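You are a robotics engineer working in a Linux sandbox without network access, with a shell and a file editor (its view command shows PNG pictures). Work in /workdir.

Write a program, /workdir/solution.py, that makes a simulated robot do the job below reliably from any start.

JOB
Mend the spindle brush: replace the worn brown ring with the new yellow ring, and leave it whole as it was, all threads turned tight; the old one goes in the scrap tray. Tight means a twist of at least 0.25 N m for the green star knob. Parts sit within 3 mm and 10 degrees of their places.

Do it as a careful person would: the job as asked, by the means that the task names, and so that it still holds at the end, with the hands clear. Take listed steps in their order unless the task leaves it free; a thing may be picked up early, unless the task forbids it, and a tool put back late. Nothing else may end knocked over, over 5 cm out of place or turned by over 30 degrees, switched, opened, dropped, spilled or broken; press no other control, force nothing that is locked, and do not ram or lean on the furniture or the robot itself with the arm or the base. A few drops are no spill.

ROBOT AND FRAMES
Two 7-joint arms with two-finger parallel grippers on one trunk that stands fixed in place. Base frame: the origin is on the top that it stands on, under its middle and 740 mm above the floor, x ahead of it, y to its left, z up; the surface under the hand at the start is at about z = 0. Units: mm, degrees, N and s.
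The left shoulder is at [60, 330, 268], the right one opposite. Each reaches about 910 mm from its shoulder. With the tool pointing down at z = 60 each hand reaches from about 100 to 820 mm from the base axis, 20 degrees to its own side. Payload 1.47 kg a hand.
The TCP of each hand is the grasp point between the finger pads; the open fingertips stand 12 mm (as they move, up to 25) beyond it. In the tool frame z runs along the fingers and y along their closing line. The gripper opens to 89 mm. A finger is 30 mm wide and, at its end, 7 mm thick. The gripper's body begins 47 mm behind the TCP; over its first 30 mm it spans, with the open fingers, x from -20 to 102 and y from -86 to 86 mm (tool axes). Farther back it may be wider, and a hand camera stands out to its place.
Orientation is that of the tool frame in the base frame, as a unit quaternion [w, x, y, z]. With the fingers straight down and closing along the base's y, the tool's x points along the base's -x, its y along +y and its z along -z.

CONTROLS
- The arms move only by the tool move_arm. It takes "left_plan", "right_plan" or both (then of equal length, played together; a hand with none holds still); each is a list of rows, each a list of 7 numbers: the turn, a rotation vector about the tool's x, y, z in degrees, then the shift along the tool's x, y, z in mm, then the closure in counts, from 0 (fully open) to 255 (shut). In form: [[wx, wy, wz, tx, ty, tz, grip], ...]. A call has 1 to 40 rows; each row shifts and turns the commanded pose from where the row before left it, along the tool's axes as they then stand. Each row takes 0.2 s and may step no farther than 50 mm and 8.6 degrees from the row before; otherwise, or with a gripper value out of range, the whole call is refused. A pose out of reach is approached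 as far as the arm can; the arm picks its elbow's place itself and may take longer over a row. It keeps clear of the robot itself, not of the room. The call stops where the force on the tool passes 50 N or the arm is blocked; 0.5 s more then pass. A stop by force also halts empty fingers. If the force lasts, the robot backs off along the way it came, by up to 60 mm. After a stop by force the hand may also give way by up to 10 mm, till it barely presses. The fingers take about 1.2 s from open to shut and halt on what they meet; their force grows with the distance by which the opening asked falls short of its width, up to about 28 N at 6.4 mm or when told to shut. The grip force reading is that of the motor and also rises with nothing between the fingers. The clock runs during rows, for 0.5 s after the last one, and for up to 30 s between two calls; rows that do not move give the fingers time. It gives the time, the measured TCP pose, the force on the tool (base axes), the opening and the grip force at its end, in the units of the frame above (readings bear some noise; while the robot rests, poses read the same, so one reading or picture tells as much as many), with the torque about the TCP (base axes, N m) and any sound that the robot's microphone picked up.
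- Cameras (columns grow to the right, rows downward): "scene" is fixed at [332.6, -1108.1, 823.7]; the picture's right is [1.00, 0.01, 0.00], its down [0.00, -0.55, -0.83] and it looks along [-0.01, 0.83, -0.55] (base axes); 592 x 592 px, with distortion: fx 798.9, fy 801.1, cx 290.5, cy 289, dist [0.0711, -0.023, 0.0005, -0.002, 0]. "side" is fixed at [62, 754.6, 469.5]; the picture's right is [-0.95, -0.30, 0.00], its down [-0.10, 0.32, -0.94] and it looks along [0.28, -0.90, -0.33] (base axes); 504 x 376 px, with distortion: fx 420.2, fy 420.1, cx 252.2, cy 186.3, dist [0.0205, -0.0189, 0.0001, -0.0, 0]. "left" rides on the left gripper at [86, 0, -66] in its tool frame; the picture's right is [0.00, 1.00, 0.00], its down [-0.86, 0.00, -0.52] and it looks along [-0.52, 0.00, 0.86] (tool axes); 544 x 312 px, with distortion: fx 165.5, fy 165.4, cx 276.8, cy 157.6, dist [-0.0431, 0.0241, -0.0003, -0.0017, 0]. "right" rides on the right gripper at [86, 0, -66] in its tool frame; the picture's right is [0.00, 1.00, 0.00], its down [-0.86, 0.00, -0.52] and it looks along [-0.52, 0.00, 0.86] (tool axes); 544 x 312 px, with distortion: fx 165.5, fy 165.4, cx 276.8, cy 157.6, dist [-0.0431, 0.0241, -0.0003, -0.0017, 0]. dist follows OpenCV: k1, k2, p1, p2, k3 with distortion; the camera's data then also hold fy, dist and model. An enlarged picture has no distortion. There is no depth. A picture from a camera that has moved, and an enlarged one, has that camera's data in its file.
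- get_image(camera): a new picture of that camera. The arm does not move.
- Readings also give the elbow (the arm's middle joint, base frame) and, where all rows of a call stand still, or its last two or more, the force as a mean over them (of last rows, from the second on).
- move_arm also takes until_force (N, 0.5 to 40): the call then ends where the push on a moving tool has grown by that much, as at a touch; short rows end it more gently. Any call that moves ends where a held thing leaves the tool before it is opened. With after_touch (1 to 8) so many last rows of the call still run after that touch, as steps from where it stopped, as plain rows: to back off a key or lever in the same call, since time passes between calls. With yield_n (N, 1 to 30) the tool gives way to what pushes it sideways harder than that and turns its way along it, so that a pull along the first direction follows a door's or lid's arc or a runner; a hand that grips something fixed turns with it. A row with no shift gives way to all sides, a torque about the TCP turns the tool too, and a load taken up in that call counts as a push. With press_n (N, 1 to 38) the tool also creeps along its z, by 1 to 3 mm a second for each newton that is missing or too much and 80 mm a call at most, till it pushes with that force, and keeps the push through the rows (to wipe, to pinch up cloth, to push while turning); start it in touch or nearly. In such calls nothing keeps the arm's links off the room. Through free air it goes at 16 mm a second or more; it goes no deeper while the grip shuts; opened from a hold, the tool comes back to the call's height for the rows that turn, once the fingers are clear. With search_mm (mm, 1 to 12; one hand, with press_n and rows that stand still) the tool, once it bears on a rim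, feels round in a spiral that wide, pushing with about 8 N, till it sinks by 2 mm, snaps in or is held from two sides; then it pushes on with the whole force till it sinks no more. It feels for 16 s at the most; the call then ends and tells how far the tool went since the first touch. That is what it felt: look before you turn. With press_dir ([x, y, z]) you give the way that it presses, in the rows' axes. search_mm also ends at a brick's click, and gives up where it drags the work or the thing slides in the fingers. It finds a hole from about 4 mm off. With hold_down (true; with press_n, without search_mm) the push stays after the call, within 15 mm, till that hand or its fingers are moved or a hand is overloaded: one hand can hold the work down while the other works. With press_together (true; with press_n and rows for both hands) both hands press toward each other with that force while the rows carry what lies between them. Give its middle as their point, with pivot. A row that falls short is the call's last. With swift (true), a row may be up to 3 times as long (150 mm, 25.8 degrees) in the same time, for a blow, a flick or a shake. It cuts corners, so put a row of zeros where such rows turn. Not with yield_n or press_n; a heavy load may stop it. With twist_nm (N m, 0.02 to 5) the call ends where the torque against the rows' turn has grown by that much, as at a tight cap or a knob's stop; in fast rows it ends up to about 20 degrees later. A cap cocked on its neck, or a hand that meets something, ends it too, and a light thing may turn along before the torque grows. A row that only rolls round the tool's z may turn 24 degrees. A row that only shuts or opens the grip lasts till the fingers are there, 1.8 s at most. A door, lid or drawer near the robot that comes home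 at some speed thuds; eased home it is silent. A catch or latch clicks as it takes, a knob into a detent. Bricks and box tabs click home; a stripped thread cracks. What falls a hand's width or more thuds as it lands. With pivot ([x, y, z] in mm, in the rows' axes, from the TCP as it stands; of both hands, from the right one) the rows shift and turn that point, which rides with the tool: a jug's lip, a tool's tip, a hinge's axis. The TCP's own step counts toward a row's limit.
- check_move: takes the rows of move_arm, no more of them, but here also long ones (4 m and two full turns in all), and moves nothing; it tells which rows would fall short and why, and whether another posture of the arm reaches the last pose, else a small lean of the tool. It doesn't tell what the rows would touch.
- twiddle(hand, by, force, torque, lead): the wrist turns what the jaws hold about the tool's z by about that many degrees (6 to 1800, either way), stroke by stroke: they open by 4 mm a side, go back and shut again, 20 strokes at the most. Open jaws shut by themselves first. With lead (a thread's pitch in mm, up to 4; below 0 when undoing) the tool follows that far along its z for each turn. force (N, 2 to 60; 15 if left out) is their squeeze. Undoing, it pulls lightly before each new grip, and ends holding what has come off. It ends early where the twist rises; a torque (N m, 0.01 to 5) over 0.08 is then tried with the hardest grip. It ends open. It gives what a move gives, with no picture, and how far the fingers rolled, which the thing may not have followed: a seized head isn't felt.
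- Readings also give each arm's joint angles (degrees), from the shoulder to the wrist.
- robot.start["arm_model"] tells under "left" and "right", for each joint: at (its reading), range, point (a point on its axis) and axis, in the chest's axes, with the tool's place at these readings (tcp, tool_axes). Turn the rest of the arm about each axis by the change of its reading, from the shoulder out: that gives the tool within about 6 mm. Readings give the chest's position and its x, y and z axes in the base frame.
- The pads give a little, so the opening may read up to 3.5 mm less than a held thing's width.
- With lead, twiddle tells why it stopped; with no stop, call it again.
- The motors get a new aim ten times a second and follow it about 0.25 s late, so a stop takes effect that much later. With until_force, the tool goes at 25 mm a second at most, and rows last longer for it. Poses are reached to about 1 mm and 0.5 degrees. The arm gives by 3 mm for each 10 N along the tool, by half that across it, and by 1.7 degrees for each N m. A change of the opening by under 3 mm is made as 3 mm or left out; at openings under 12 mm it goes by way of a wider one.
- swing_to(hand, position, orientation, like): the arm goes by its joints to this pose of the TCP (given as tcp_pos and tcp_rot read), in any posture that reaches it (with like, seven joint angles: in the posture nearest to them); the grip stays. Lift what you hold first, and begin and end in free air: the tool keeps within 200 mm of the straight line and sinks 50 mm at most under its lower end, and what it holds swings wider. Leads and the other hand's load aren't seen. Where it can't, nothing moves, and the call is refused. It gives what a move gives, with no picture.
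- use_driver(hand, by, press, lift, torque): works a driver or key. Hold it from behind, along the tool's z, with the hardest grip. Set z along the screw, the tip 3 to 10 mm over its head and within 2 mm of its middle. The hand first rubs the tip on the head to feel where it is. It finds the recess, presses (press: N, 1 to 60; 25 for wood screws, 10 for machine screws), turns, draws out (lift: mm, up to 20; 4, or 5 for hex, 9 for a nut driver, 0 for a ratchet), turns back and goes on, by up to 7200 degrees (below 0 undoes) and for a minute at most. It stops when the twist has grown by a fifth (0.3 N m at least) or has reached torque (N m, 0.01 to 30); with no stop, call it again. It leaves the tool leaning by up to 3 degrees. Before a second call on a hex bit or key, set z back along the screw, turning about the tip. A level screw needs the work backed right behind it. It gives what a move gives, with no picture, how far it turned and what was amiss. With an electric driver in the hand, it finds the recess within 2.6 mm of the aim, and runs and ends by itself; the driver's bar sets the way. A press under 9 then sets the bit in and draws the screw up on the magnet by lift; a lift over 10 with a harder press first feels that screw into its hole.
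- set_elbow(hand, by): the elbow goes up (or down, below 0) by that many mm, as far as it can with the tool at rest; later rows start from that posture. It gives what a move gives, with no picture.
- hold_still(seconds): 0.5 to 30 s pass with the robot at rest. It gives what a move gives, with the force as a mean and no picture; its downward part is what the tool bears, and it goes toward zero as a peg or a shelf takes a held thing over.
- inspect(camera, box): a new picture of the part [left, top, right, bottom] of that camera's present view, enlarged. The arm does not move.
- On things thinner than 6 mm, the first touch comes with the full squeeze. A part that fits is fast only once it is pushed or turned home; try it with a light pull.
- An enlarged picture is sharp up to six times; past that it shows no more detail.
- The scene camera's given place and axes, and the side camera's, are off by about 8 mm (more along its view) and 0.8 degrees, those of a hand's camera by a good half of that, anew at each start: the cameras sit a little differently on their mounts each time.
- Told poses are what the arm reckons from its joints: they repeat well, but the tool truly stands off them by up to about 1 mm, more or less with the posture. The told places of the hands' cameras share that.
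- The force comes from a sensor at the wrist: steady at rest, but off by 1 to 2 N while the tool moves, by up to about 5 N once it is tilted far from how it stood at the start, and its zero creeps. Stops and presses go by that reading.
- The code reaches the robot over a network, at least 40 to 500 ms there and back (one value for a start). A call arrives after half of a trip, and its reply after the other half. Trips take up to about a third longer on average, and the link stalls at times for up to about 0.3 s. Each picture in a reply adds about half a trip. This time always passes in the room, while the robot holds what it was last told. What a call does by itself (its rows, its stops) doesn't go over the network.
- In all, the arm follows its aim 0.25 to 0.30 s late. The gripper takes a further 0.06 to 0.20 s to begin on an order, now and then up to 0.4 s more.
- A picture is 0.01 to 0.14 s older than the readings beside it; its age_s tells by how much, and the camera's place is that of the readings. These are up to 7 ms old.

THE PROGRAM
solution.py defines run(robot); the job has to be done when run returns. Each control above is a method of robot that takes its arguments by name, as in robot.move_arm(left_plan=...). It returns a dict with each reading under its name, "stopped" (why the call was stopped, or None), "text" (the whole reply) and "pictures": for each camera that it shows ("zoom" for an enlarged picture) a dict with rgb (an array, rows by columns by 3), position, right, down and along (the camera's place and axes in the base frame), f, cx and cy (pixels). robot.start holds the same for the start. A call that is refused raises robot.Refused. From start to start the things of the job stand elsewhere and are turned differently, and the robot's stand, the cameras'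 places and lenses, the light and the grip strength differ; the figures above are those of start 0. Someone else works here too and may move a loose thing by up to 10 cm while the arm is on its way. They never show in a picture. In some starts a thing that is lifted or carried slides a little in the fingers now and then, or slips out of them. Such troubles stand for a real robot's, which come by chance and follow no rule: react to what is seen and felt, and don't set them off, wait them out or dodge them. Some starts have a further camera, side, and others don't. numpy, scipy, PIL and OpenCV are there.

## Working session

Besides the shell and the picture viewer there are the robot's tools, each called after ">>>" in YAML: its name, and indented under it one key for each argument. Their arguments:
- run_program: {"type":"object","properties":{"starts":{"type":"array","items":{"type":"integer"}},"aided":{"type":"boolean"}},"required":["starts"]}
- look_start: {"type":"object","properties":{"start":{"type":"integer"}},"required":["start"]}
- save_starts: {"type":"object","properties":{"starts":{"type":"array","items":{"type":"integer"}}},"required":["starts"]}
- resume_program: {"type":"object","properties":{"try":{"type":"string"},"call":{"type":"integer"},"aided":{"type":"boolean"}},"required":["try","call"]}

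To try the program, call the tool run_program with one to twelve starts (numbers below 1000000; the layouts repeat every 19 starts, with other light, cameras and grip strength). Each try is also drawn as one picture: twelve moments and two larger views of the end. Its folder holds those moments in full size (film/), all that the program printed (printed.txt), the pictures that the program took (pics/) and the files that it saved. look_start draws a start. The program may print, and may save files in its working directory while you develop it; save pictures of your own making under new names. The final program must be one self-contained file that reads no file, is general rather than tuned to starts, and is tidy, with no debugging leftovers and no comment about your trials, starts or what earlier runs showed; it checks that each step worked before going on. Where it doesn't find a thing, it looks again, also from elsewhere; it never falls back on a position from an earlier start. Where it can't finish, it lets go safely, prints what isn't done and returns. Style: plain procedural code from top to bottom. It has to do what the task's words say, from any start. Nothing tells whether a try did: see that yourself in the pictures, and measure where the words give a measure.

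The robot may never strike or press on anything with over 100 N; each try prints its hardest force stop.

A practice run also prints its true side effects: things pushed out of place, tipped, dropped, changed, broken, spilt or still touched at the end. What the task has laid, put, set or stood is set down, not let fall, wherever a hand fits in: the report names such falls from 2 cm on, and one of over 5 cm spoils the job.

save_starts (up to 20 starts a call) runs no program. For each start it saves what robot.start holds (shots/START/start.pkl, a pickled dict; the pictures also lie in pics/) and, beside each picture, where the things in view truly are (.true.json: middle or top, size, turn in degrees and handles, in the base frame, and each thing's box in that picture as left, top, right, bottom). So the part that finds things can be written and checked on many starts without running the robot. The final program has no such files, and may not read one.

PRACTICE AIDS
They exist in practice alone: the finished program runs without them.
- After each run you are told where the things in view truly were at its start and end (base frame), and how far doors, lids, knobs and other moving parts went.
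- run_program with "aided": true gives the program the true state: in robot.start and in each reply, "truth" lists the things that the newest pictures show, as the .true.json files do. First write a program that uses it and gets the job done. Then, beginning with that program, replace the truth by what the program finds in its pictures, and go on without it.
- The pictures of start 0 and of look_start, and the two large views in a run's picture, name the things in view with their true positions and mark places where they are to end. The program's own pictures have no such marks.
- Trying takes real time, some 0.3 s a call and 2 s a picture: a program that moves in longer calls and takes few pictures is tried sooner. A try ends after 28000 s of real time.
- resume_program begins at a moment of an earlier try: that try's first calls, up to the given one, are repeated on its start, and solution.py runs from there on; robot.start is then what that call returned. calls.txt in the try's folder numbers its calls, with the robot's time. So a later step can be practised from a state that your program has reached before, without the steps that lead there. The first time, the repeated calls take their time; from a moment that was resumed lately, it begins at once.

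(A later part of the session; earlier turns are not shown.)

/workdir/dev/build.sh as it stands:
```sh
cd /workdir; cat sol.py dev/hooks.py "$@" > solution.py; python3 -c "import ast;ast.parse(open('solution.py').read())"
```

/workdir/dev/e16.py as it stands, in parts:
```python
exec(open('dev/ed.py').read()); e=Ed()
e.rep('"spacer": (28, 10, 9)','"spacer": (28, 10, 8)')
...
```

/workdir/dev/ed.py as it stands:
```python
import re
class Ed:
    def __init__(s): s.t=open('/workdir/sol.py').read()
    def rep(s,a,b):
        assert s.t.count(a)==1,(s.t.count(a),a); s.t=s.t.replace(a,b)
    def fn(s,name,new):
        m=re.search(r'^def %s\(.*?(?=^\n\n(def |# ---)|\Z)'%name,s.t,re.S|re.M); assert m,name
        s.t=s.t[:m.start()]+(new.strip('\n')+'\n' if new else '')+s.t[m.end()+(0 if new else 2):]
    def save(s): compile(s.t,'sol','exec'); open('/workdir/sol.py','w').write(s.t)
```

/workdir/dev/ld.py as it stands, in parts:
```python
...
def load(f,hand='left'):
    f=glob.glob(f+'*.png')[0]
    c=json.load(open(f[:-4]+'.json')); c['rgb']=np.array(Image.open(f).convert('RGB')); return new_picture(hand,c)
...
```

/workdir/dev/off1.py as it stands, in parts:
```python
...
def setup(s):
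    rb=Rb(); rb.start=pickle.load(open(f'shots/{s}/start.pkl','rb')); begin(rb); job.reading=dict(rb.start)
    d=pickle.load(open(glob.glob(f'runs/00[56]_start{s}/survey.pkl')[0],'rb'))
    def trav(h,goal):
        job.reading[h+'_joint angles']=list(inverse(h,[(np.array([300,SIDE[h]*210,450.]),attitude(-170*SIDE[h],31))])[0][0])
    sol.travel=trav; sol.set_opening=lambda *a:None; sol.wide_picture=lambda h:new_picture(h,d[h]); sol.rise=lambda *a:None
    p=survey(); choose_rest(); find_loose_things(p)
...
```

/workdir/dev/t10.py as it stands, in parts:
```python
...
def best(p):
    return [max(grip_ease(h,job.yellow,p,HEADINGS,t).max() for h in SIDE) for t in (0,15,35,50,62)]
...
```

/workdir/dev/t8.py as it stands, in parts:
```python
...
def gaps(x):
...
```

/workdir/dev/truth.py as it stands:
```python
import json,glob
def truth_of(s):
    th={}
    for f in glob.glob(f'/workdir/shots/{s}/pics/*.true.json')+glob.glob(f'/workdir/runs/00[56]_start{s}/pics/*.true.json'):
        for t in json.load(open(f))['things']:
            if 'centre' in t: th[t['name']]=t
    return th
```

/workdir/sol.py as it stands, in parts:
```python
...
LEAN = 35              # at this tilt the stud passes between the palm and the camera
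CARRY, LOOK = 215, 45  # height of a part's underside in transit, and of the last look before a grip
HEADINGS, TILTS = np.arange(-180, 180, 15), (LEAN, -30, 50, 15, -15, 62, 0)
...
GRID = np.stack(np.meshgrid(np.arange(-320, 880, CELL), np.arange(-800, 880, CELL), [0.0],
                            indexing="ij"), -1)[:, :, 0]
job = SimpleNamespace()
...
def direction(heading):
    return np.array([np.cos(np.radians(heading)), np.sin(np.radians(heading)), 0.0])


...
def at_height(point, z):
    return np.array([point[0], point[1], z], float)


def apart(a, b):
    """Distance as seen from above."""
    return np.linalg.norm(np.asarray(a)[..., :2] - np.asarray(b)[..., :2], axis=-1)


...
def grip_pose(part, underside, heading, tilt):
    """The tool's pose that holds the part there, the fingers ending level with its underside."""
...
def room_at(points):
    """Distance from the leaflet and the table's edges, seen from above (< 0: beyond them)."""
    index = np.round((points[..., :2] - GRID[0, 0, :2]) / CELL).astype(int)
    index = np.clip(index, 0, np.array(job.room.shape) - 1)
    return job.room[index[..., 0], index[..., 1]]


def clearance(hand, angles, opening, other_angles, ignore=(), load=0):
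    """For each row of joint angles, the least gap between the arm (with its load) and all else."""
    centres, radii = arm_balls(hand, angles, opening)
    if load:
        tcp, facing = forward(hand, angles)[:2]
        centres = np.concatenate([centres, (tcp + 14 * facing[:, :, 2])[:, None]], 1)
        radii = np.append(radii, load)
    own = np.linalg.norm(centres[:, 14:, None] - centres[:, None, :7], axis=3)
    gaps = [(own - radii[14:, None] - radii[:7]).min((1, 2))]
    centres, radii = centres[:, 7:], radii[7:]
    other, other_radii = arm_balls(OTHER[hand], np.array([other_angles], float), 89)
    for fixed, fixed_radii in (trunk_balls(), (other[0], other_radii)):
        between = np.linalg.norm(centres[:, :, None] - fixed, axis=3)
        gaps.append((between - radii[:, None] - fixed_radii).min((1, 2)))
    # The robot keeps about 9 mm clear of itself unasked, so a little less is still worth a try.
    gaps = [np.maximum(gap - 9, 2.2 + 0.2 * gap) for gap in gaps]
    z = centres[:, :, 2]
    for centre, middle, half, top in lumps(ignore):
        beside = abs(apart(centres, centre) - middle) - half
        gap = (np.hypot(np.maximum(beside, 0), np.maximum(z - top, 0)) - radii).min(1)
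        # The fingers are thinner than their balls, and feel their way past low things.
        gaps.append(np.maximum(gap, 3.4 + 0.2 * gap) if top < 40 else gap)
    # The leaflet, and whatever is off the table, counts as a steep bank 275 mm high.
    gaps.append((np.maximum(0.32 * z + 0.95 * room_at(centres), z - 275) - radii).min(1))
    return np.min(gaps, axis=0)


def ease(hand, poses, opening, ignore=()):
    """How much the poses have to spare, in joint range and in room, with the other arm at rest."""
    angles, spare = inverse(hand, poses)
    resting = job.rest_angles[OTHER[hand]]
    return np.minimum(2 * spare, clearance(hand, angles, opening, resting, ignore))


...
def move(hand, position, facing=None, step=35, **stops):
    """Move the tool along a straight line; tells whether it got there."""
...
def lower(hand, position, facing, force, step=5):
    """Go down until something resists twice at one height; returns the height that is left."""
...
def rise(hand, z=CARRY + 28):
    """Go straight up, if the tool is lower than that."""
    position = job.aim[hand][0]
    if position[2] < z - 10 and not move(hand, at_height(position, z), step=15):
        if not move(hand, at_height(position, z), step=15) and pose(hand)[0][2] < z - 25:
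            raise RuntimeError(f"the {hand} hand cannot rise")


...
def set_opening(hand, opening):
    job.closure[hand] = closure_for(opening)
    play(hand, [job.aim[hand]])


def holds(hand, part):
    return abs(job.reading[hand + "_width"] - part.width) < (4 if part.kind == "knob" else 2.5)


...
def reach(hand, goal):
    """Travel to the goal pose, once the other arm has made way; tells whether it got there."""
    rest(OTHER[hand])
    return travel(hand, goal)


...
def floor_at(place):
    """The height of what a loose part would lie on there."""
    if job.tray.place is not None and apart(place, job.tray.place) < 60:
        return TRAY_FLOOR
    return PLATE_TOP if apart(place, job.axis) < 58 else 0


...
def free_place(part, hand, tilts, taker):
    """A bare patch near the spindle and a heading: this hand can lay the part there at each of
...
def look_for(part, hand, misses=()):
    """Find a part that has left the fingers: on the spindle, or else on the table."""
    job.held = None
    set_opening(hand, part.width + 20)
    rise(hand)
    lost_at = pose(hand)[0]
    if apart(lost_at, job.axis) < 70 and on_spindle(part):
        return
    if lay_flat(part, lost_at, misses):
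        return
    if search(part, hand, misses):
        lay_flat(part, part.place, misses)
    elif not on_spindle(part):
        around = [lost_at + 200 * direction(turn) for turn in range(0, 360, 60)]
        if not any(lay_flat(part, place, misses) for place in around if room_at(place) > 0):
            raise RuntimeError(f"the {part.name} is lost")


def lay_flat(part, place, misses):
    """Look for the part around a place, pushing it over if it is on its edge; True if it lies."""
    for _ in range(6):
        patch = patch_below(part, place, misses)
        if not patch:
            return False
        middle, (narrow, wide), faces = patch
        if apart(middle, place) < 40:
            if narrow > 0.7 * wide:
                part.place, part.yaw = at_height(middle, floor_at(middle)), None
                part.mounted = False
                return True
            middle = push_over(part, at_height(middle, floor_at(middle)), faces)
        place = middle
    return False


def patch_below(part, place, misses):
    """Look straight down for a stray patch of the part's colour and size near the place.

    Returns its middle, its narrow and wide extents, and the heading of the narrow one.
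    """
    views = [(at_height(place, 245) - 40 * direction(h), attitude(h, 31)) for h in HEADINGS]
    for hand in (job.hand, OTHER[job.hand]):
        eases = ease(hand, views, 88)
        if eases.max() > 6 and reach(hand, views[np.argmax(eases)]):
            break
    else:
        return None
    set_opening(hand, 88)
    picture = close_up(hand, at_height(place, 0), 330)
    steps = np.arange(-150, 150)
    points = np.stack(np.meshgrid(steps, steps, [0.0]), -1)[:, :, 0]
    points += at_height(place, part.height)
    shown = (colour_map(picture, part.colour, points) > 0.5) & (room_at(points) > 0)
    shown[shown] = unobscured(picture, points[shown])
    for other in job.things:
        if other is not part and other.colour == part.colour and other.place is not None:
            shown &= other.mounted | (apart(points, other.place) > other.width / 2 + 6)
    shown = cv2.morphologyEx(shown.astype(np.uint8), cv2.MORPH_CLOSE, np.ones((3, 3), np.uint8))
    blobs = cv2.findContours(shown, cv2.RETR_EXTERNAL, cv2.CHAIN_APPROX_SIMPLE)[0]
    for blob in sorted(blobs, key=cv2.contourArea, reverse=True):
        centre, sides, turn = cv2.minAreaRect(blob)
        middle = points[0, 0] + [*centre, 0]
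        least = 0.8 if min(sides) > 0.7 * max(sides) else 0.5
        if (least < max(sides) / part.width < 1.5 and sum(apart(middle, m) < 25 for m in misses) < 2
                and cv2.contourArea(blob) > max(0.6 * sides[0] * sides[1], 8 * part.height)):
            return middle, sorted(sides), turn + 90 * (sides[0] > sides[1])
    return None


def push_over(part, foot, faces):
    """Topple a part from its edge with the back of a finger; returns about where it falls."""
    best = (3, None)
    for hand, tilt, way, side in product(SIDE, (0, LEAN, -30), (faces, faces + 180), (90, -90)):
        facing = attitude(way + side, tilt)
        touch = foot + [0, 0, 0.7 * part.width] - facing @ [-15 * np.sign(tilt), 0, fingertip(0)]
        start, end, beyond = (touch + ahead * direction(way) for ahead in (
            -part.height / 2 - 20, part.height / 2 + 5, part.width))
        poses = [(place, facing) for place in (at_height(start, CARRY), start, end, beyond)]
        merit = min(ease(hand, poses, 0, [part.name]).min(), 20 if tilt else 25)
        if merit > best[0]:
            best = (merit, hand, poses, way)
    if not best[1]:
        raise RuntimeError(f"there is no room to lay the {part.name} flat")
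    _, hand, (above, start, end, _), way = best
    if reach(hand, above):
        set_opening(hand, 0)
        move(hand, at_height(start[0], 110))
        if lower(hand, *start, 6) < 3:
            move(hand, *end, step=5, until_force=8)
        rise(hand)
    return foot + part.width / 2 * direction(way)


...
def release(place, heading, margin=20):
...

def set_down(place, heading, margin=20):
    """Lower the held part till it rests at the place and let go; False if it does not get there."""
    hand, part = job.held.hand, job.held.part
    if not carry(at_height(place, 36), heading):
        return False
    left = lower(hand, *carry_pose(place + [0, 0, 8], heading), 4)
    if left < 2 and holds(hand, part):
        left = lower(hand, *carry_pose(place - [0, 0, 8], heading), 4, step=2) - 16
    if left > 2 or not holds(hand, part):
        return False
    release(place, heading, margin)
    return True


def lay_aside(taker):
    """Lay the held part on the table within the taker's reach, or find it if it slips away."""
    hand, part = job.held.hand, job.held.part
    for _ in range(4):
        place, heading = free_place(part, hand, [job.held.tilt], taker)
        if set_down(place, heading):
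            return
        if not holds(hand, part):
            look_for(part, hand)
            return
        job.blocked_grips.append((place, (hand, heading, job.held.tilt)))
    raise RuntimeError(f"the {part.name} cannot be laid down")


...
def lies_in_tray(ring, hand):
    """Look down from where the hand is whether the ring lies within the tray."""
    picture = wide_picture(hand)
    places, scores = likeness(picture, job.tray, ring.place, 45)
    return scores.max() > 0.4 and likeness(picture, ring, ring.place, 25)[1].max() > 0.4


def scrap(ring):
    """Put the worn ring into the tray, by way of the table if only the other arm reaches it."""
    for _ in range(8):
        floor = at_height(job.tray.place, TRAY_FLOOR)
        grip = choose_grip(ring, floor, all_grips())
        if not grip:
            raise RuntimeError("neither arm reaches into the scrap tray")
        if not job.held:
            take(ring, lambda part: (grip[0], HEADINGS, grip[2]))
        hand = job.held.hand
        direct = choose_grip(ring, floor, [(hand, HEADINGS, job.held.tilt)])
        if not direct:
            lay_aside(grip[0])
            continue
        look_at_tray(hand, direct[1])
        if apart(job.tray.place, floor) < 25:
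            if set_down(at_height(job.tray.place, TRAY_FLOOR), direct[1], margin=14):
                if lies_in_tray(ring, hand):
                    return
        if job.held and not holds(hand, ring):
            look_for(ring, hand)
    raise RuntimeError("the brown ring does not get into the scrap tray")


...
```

```bash
cd /workdir && grep -h -A12 '"leaflet"' shots/*/pics/*scene*.true.json | tr -d ' \n' | sed 's/"name"/\n/g' | cut -c1-150 | head -5; ls shots; cat > /tmp/t.py <<'E'
import sys,pickle,glob; sys.path.insert(0,'/workdir')
from sol import *
ims=[]
for run,L in (('033_start37',(508,230,-104)),('033_start51',(395,37,-138)),('033_start48',(585,125,-86)),('033_start38',(574,-201,-94))):
    st,a=pickle.load(open(sorted(glob.glob(f'runs/{run}/state*'))[0],'rb'))
    r=st['room']; im=np.zeros(r.shape+(3,),np.uint8); im[r>0]=(170,140,120); im[r<0]=(200,200,200); im[r<-60]=(140,140,140); im[r<-100]=(90,90,90); im[(~st['bare'])&(r>0)]=(0,0,0)
    im=cv2.resize(im,None,fx=3,fy=3,interpolation=cv2.INTER_NEAREST)
    P=lambda p:(int((p[1]+800)/8*3),int((p[0]+320)/8*3))
    cv2.circle(im,P(L),4,(0,0,255),-1)
    d=direction(L[2]); n=direction(L[2]+90); c=np.array([L[0],L[1],0])
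    cv2.line(im,P(c-250*d),P(c+250*d),(0,0,255),1)
    for s in (-1,1): cv2.circle(im,P((60,330*s)),20,(0,0,0),1)
    ims.append(im)
cv2.imwrite('/tmp/m.png',np.vstack([np.hstack(ims[:2]),np.hstack(ims[2:])]))
E
python3 /tmp/t.py
```

```text
{"time_s":0.0,"things":[{
:"blackring","centre":[223.0,-120.0,32.0],"size":[55.0,55.0,16.0],"yaw":-90.0,"tilt":0,"foot_top_z":[24.0,40.0],"box":[217,348,253,371]},{
:"blackring","centre":[223.0,-120.0,58.0],"size":[55.0,55.0,16.0],"yaw":-90.0,"tilt":0,"foot_top_z":[50.0,66.0],"box":[216,334,253,358]},{
:"yellowring","centre":[201.0,-216.0,8.0],"size":[55.0,55.0,16.0],"yaw":-39.0,"tilt":0,"foot_top_z":[0.0,16.0],"box":[197,392,235,425]},{
:"redspacer","centre":[223.0,-120.0,97.0],"size":[28.0,28.0,10.0],"yaw":-90.0,"tilt":0,"foot_top_z":[92.0,102.0]},{
0
1
10
11
12
13
14
15
16
17
18
2
3
4
5
6
7
8
9
```

View /tmp/m.png

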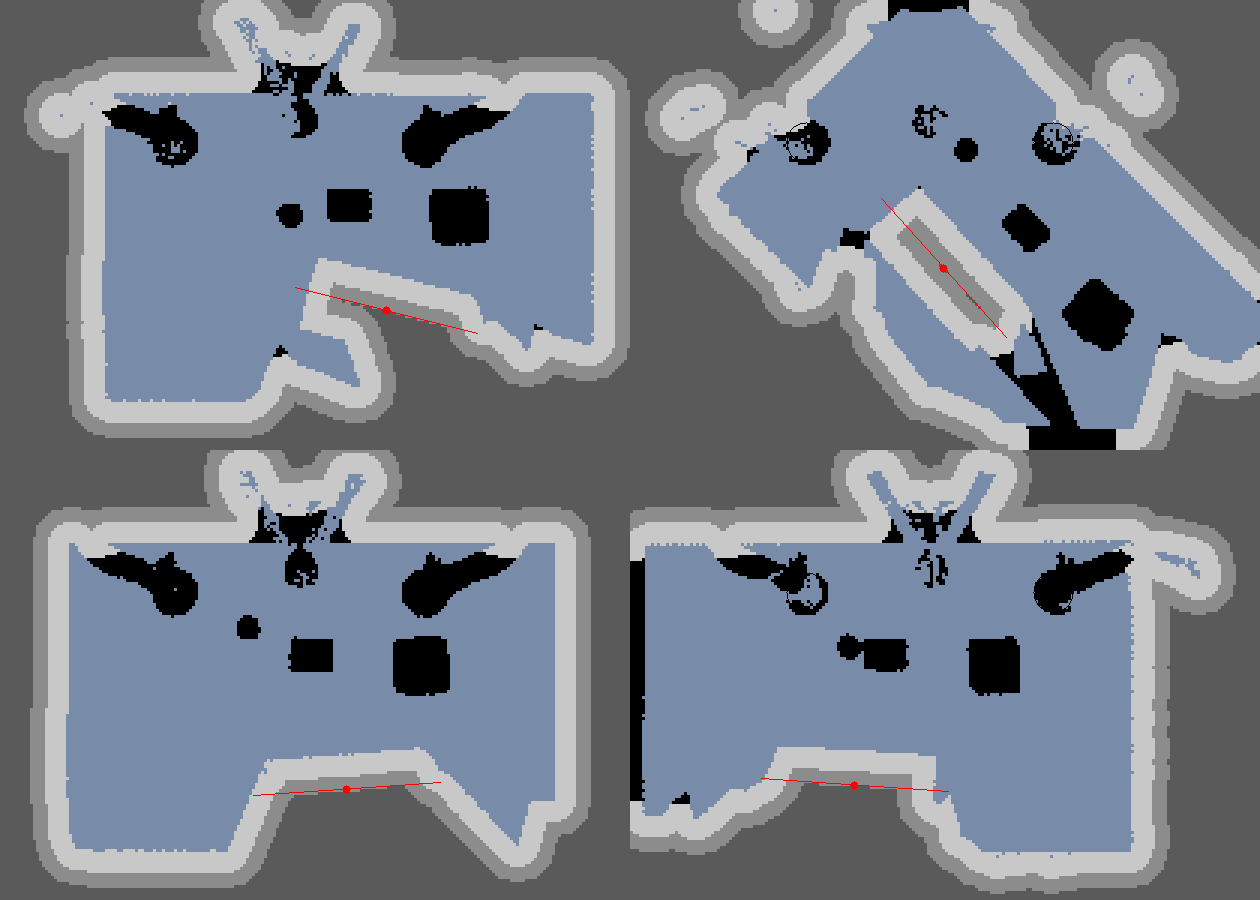

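```bash
cd /workdir && cat dev/off1.py | head -50; python3 dev/off1.py > /tmp/off_before.txt 2>&1; cat /tmp/off_before.txt | cut -c1-200 | head -30
```

```text
# offline: survey + stance on saved pictures
import sys,pickle,glob,time; sys.path.insert(0,'/workdir')
import sol; from sol import *
exec(open('dev/truth.py').read())
from PIL import Image
class Rb:
    class Refused(Exception): pass
def setup(s):
    rb=Rb(); rb.start=pickle.load(open(f'shots/{s}/start.pkl','rb')); begin(rb); job.reading=dict(rb.start)
    d=pickle.load(open(glob.glob(f'runs/00[56]_start{s}/survey.pkl')[0],'rb'))
    def trav(h,goal):
        job.reading[h+'_joint angles']=list(inverse(h,[(np.array([300,SIDE[h]*210,450.]),attitude(-170*SIDE[h],31))])[0][0])
    sol.travel=trav; sol.set_opening=lambda *a:None; sol.wide_picture=lambda h:new_picture(h,d[h]); sol.rise=lambda *a:None
    p=survey(); choose_rest(); find_loose_things(p)
if __name__=='__main__':
  np.set_printoptions(precision=0,suppress=True,linewidth=200); ims=[]
  for s in map(int,sys.argv[1:]) if sys.argv[1:] else range(19):
    t=time.time(); T=truth_of(s); setup(s)
    e=[job.axis[:2]-T['green star knob']['centre'][:2],job.yellow.place[:2]-T['yellow ring']['centre'][:2],job.tray.place[:2]]
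    choose_stance(SIDE); h=job.hand
    g=[choose_grip(job.yellow,job.yellow.place,[(x,HEADINGS,35)]) for x in SIDE]; tr=[choose_grip(job.brown,at_height(job.tray.place,4),[(x,HEADINGS,35)]) for x in SIDE]
    print(s,job.axis[:2],*e,h,job.heading,job.first_heading,job.stroke,roll_range(OTHER[h])[1],'Y',[x and int(x[1]) for x in g],'T',[x and int(x[1]) for x in tr],round(time.time()-t,1),flush=True)
    im=np.zeros(job.room.shape+(3,),'uint8'); im[...,2]=job.bare*200; im[...,0]=(job.room<0)*200
    ims.append(im[::-1,::-1])
  ims+=[0*ims[0]]*(-len(ims)%7)
  Image.fromarray(np.vstack([np.hstack(ims[i:i+7]) for i in range(0,len(ims),7)])).save('/tmp/a.png')
0 [ 225. -118.] [2. 2.] [1. 0.] [250. 174.] right 150 -105 315 315 Y [None, 120] T [-120, 165] 2.3
1 [ 222. -124.] [-1. -4.] [-1. -6.] [253. 160.] left -180 135 315 315 Y [-135, -150] T [-120, 165] 2.3
2 [ 222. -127.] [-1. -7.] [ -3. -12.] [250. 154.] left -150 135 315 315 Y [None, -90] T [-120, 150] 2.3
3 [222. 131.] [-1.  1.] [2. 6.] [253. 412.] left 60 150 315 315 Y [-180, 150] T [-60, 120] 2.0
4 [177. 131.] [4. 1.] [1. 4.] [200. 416.] left -165 150 315 150 Y [150, 150] T [-60, 135] 2.2
5 [225. 182.] [2. 2.] [0. 4.] [253. 468.] left -150 165 315 120 Y [150, 150] T [-45, None] 2.2
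6 [222. 176.] [-1. -4.] [-1. -6.] [246. 462.] left -150 165 315 120 Y [-180, -180] T [-45, 105] 2.2
7 [213. 182.] [-1.  0.] [4. 2.] [435. 360.] left 75 165 315 105 Y [105, None] T [-105, 105] 2.1
8 [ 222. -124.] [-1. -4.] [-4. -6.] [242. 160.] left -150 135 315 315 Y [-135, 120] T [-120, 165] 2.1
9 [171. 230.] [-2.  0.] [ 4. -2.] [204. 514.] left -165 -105 120 -15 Y [-150, -150] T [-30, None] 2.1
10 [222.  29.] [-1. -1.] [ 1. -4.] [242. 308.] left -150 135 315 315 Y [150, 150] T [-90, 165] 2.3
11 [219.  71.] [-4. -9.] [-4. -8.] [250. 364.] right 150 -90 315 315 Y [165, -165] T [-75, 135] 2.1
12 [225.  74.] [ 2. -6.] [ -1. -10.] [253. 356.] left 45 150 315 315 Y [-105, 90] T [-75, 135] 2.2
13 [285. 251.] [ 0. -1.] [11. -1.] [519. 416.] left 90 -180 315 225 Y [-165, -150] T [-120, None] 2.2
14 [228. 179.] [ 5. -1.] [12. -2.] [256. 462.] left -150 165 315 120 Y [30, 15] T [-45, None] 2.2
15 [174. 173.] [ 1. -7.] [ 2. -8.] [204. 458.] left 60 150 315 -15 Y [150, 150] T [-45, None] 1.9
16 [222.  77.] [-1. -3.] [-2. -5.] [246. 367.] left 45 150 315 315 Y [-150, 120] T [-75, 135] 1.6
17 [225.  29.] [ 2. -1.] [-2. -2.] [250. 318.] left -150 135 315 315 Y [150, 135] T [-90, 150] 1.5
18 [222. 128.] [-1. -2.] [-2. -4.] [246. 412.] left 60 150 315 315 Y [-180, 165] T [-60, 120] 1.5
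```

```bash
cd /workdir && cat > /tmp/e.py <<'E'
exec(open('dev/ed.py').read()); e=Ed()
e.rep('''    # The leaflet, and whatever is off the table, counts as a steep bank 275 mm high.
    gaps.append((np.maximum(0.32 * z + 0.95 * room_at(centres), z - 275) - radii).min(1))
''','''    # The leaflet, and whatever is off the table, is a wall 275 mm high that leans away from us.
    nearer = centres * (1 - 0.34 * z / apart(centres, (0, 0)))[:, :, None]
    room = np.maximum(room_at(centres), room_at(nearer))
    gaps.append((np.maximum(0.95 * room, z - 275) - radii).min(1))
''')
e.rep('''        around = [lost_at + 200 * direction(turn) for turn in range(0, 360, 60)]
        if not any(lay_flat(part, place, misses) for place in around if room_at(place) > 0):
            raise''','''        # It may have rolled away on its edge, which shows only from close by.
        places = GRID[6::26, 6::26][job.room[6::26, 6::26] > 0]
        places = places[np.argsort(apart(places, lost_at))]
        if not any(lay_flat(part, place, misses) for place in places):
            raise''')
e.rep('''            middle = push_over(part, at_height(middle, floor_at(middle)), faces)
''','''            if not push_over(part, at_height(middle, floor_at(middle)), faces):
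                return False
''')
e.rep('''returns about where it falls."""''','''False if there is no room."""''')
e.rep('''                best = (merit, hand, poses, way)
''' [4:],'''            best = (merit, hand, poses)
''')
e.rep('''    if not best[1]:
        raise RuntimeError(f"there is no room to lay the {part.name} flat")
    _, hand, (above, start, end, _), way = best
    if reach(hand, above):
        set_opening(hand, 0)
        move(hand, at_height(start[0], 110))
        if lower(hand, *start, 6) < 3:
            move(hand, *end, step=5, until_force=8)
        rise(hand)
    return foot + part.width / 2 * direction(way)
''','''    if not best[1] or not reach(best[1], best[2][0]):
        return False
    _, hand, (_, start, end, _) = best
    set_opening(hand, 0)
    move(hand, at_height(start[0], 110))
    if lower(hand, *start, 6) < 3:
        move(hand, *end, step=5, until_force=8)
    rise(hand)
    return True
''')
e.rep('''(room_at(points) > 0)
    shown[shown]''','''(room_at(points) > 10)
    shown[shown]''')
e.rep('''        least = 0.8 if min(sides) > 0.7 * max(sides) else 0.5
        if (least < max(sides) / part.width < 1.5 and sum(apart(middle, m) < 25 for m in misses) < 2
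                and cv2.contourArea(blob) > max(0.6 * sides[0] * sides[1], 8 * part.height)):
            return middle, sorted(sides), turn + 90 * (sides[0] > sides[1])
''','''        narrow, wide = sorted(sides)
        lying = narrow > 0.7 * wide
        fits = (0.8 if lying else 0.5) < wide / part.width < 1.5 and narrow > 0.75 * part.height
        solid = cv2.contourArea(blob) > 0.6 * narrow * wide
        if fits and solid and sum(apart(middle, miss) < 25 for miss in misses) < 2:
            return middle, None if lying else turn + 90 * (sides[0] > sides[1])
''')
e.rep('''    Returns its middle, its narrow and wide extents, and the heading of the narrow one.
''','''    Returns its middle and, if it is as narrow as a part on its edge, the heading that it faces.
''')
e.rep('''        middle, (narrow, wide), faces = patch
        if apart(middle, place) < 40:
            if narrow > 0.7 * wide:
                part.place, part.yaw = at_height(middle, floor_at(middle)), None
                part.mounted = False
                return True
            if not push_over(part, at_height(middle, floor_at(middle)), faces):
                return False
        place = middle
''','''        middle, faces = patch
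        overhead, place = apart(middle, place) < 40, at_height(middle, floor_at(middle))
        if overhead and faces is None:
            part.place, part.yaw, part.mounted = place, None, False
            return True
        if overhead and not push_over(part, place, faces):
            return False
''')
e.rep('def set_down(place, heading, margin=20):','def set_down(place, heading, margin=20, slack=2):')
e.rep('''    if left > 2 or not holds(hand, part):
        return False
    release(place''','''    if left > slack or not holds(hand, part):
        return False
    release(place''')
e.rep('''    for _ in range(4):
        place, heading = free_place(part, hand, [job.held.tilt], taker)
        if set_down(place, heading):''','''    # A part that touches down early at a second place, too, has tilted in the fingers.
    for slack in (2, 16, 16, 16):
        place, heading = free_place(part, hand, [job.held.tilt], taker)
        if set_down(place, heading, slack=slack):''')
e.rep('''                if lies_in_tray(ring, hand):
                    return
''','''                if lies_in_tray(ring, hand):
                    return
            elif holds(hand, ring):
                lay_aside(hand)
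''')
e.save()
E
python3 /tmp/e.py && python3 dev/off1.py > /tmp/off_after.txt 2>&1; diff <(sed 's/ [0-9.]*$//' /tmp/off_before.txt) <(sed 's/ [0-9.]*$//' /tmp/off_after.txt)
```

```text
8c8
< 7 [213. 182.] [-1.  0.] [4. 2.] [435. 360.] left 75 165 315 105 Y [105, None] T [-105, 105]
---
> 7 [213. 182.] [-1.  0.] [4. 2.] [435. 360.] left 75 165 315 105 Y [105, None] T [-105, 90]
13,14c13,14
< 12 [225.  74.] [ 2. -6.] [ -1. -10.] [253. 356.] left 45 150 315 315 Y [-105, 90] T [-75, 135]
< 13 [285. 251.] [ 0. -1.] [11. -1.] [519. 416.] left 90 -180 315 225 Y [-165, -150] T [-120, None]
---
> 12 [225.  74.] [ 2. -6.] [ -1. -10.] [253. 356.] left 45 150 315 315 Y [-90, 120] T [-75, 135]
> 13 [285. 251.] [ 0. -1.] [11. -1.] [519. 416.] left -135 -180 315 225 Y [-165, -150] T [-120, None]
18c18
< 17 [225.  29.] [ 2. -1.] [-2. -2.] [250. 318.] left -150 135 315 315 Y [150, 135] T [-90, 150]
---
> 17 [225.  29.] [ 2. -1.] [-2. -2.] [250. 318.] left -150 135 315 315 Y [-135, 135] T [-90, 150]
```

```bash
cd /workdir && cat > /tmp/t.py <<'E'
import sys; sys.path.insert(0,'dev'); sys.argv=sys.argv[:1]
from off1 import *
np.set_printoptions(precision=0,suppress=True,linewidth=250)
for s in (13,7,9,18):
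    setup(s); ring=job.yellow
    way = ((ring.seat, 0), (150, 0), (CARRY, 0), (CARRY, 50))
    poses = [grip_pose(ring, at_height(job.axis, z) - back * direction(h), h, LEAN) for h in HEADINGS for z, back in way]
    print(s, ease('left', poses, 75, ["spindle"]).reshape(len(HEADINGS), -1).min(1))
E
python3 /tmp/t.py; sh dev/build.sh; python3 -m pyflakes sol.py 2>/dev/null; awk 'length>100 {print FILENAME": "FNR": "length}' sol.py
```

```text
13 [   6.   19.   32.   44.   44.   31.   18.    3. -439. -425. -415. -439. -420. -433. -434.   12.   26.   39.   28.    9.   -6.   -6.   -6.   -6.]
7 [  26.   38.   39.   28.   15. -438. -439. -426. -415. -437. -414. -424. -438. -436.   13.   26.   38.   40.   27.   15.    3.   -9.    1.   14.]
9 [  20.   29.   21.    5. -439. -426. -439. -433. -421. -420. -424. -433. -436. -420. -434.    4.   14.   26.   24.   13.    3.   -8.   -2.    9.]
18 [  35.   48.   49.   36.   23.    8. -431. -428. -440. -439. -427. -440.    6.   20.   34.   47.   50.   37.   24.   11.   -2.   -4.    9.   22.]
sol.py: 1376: 102
```

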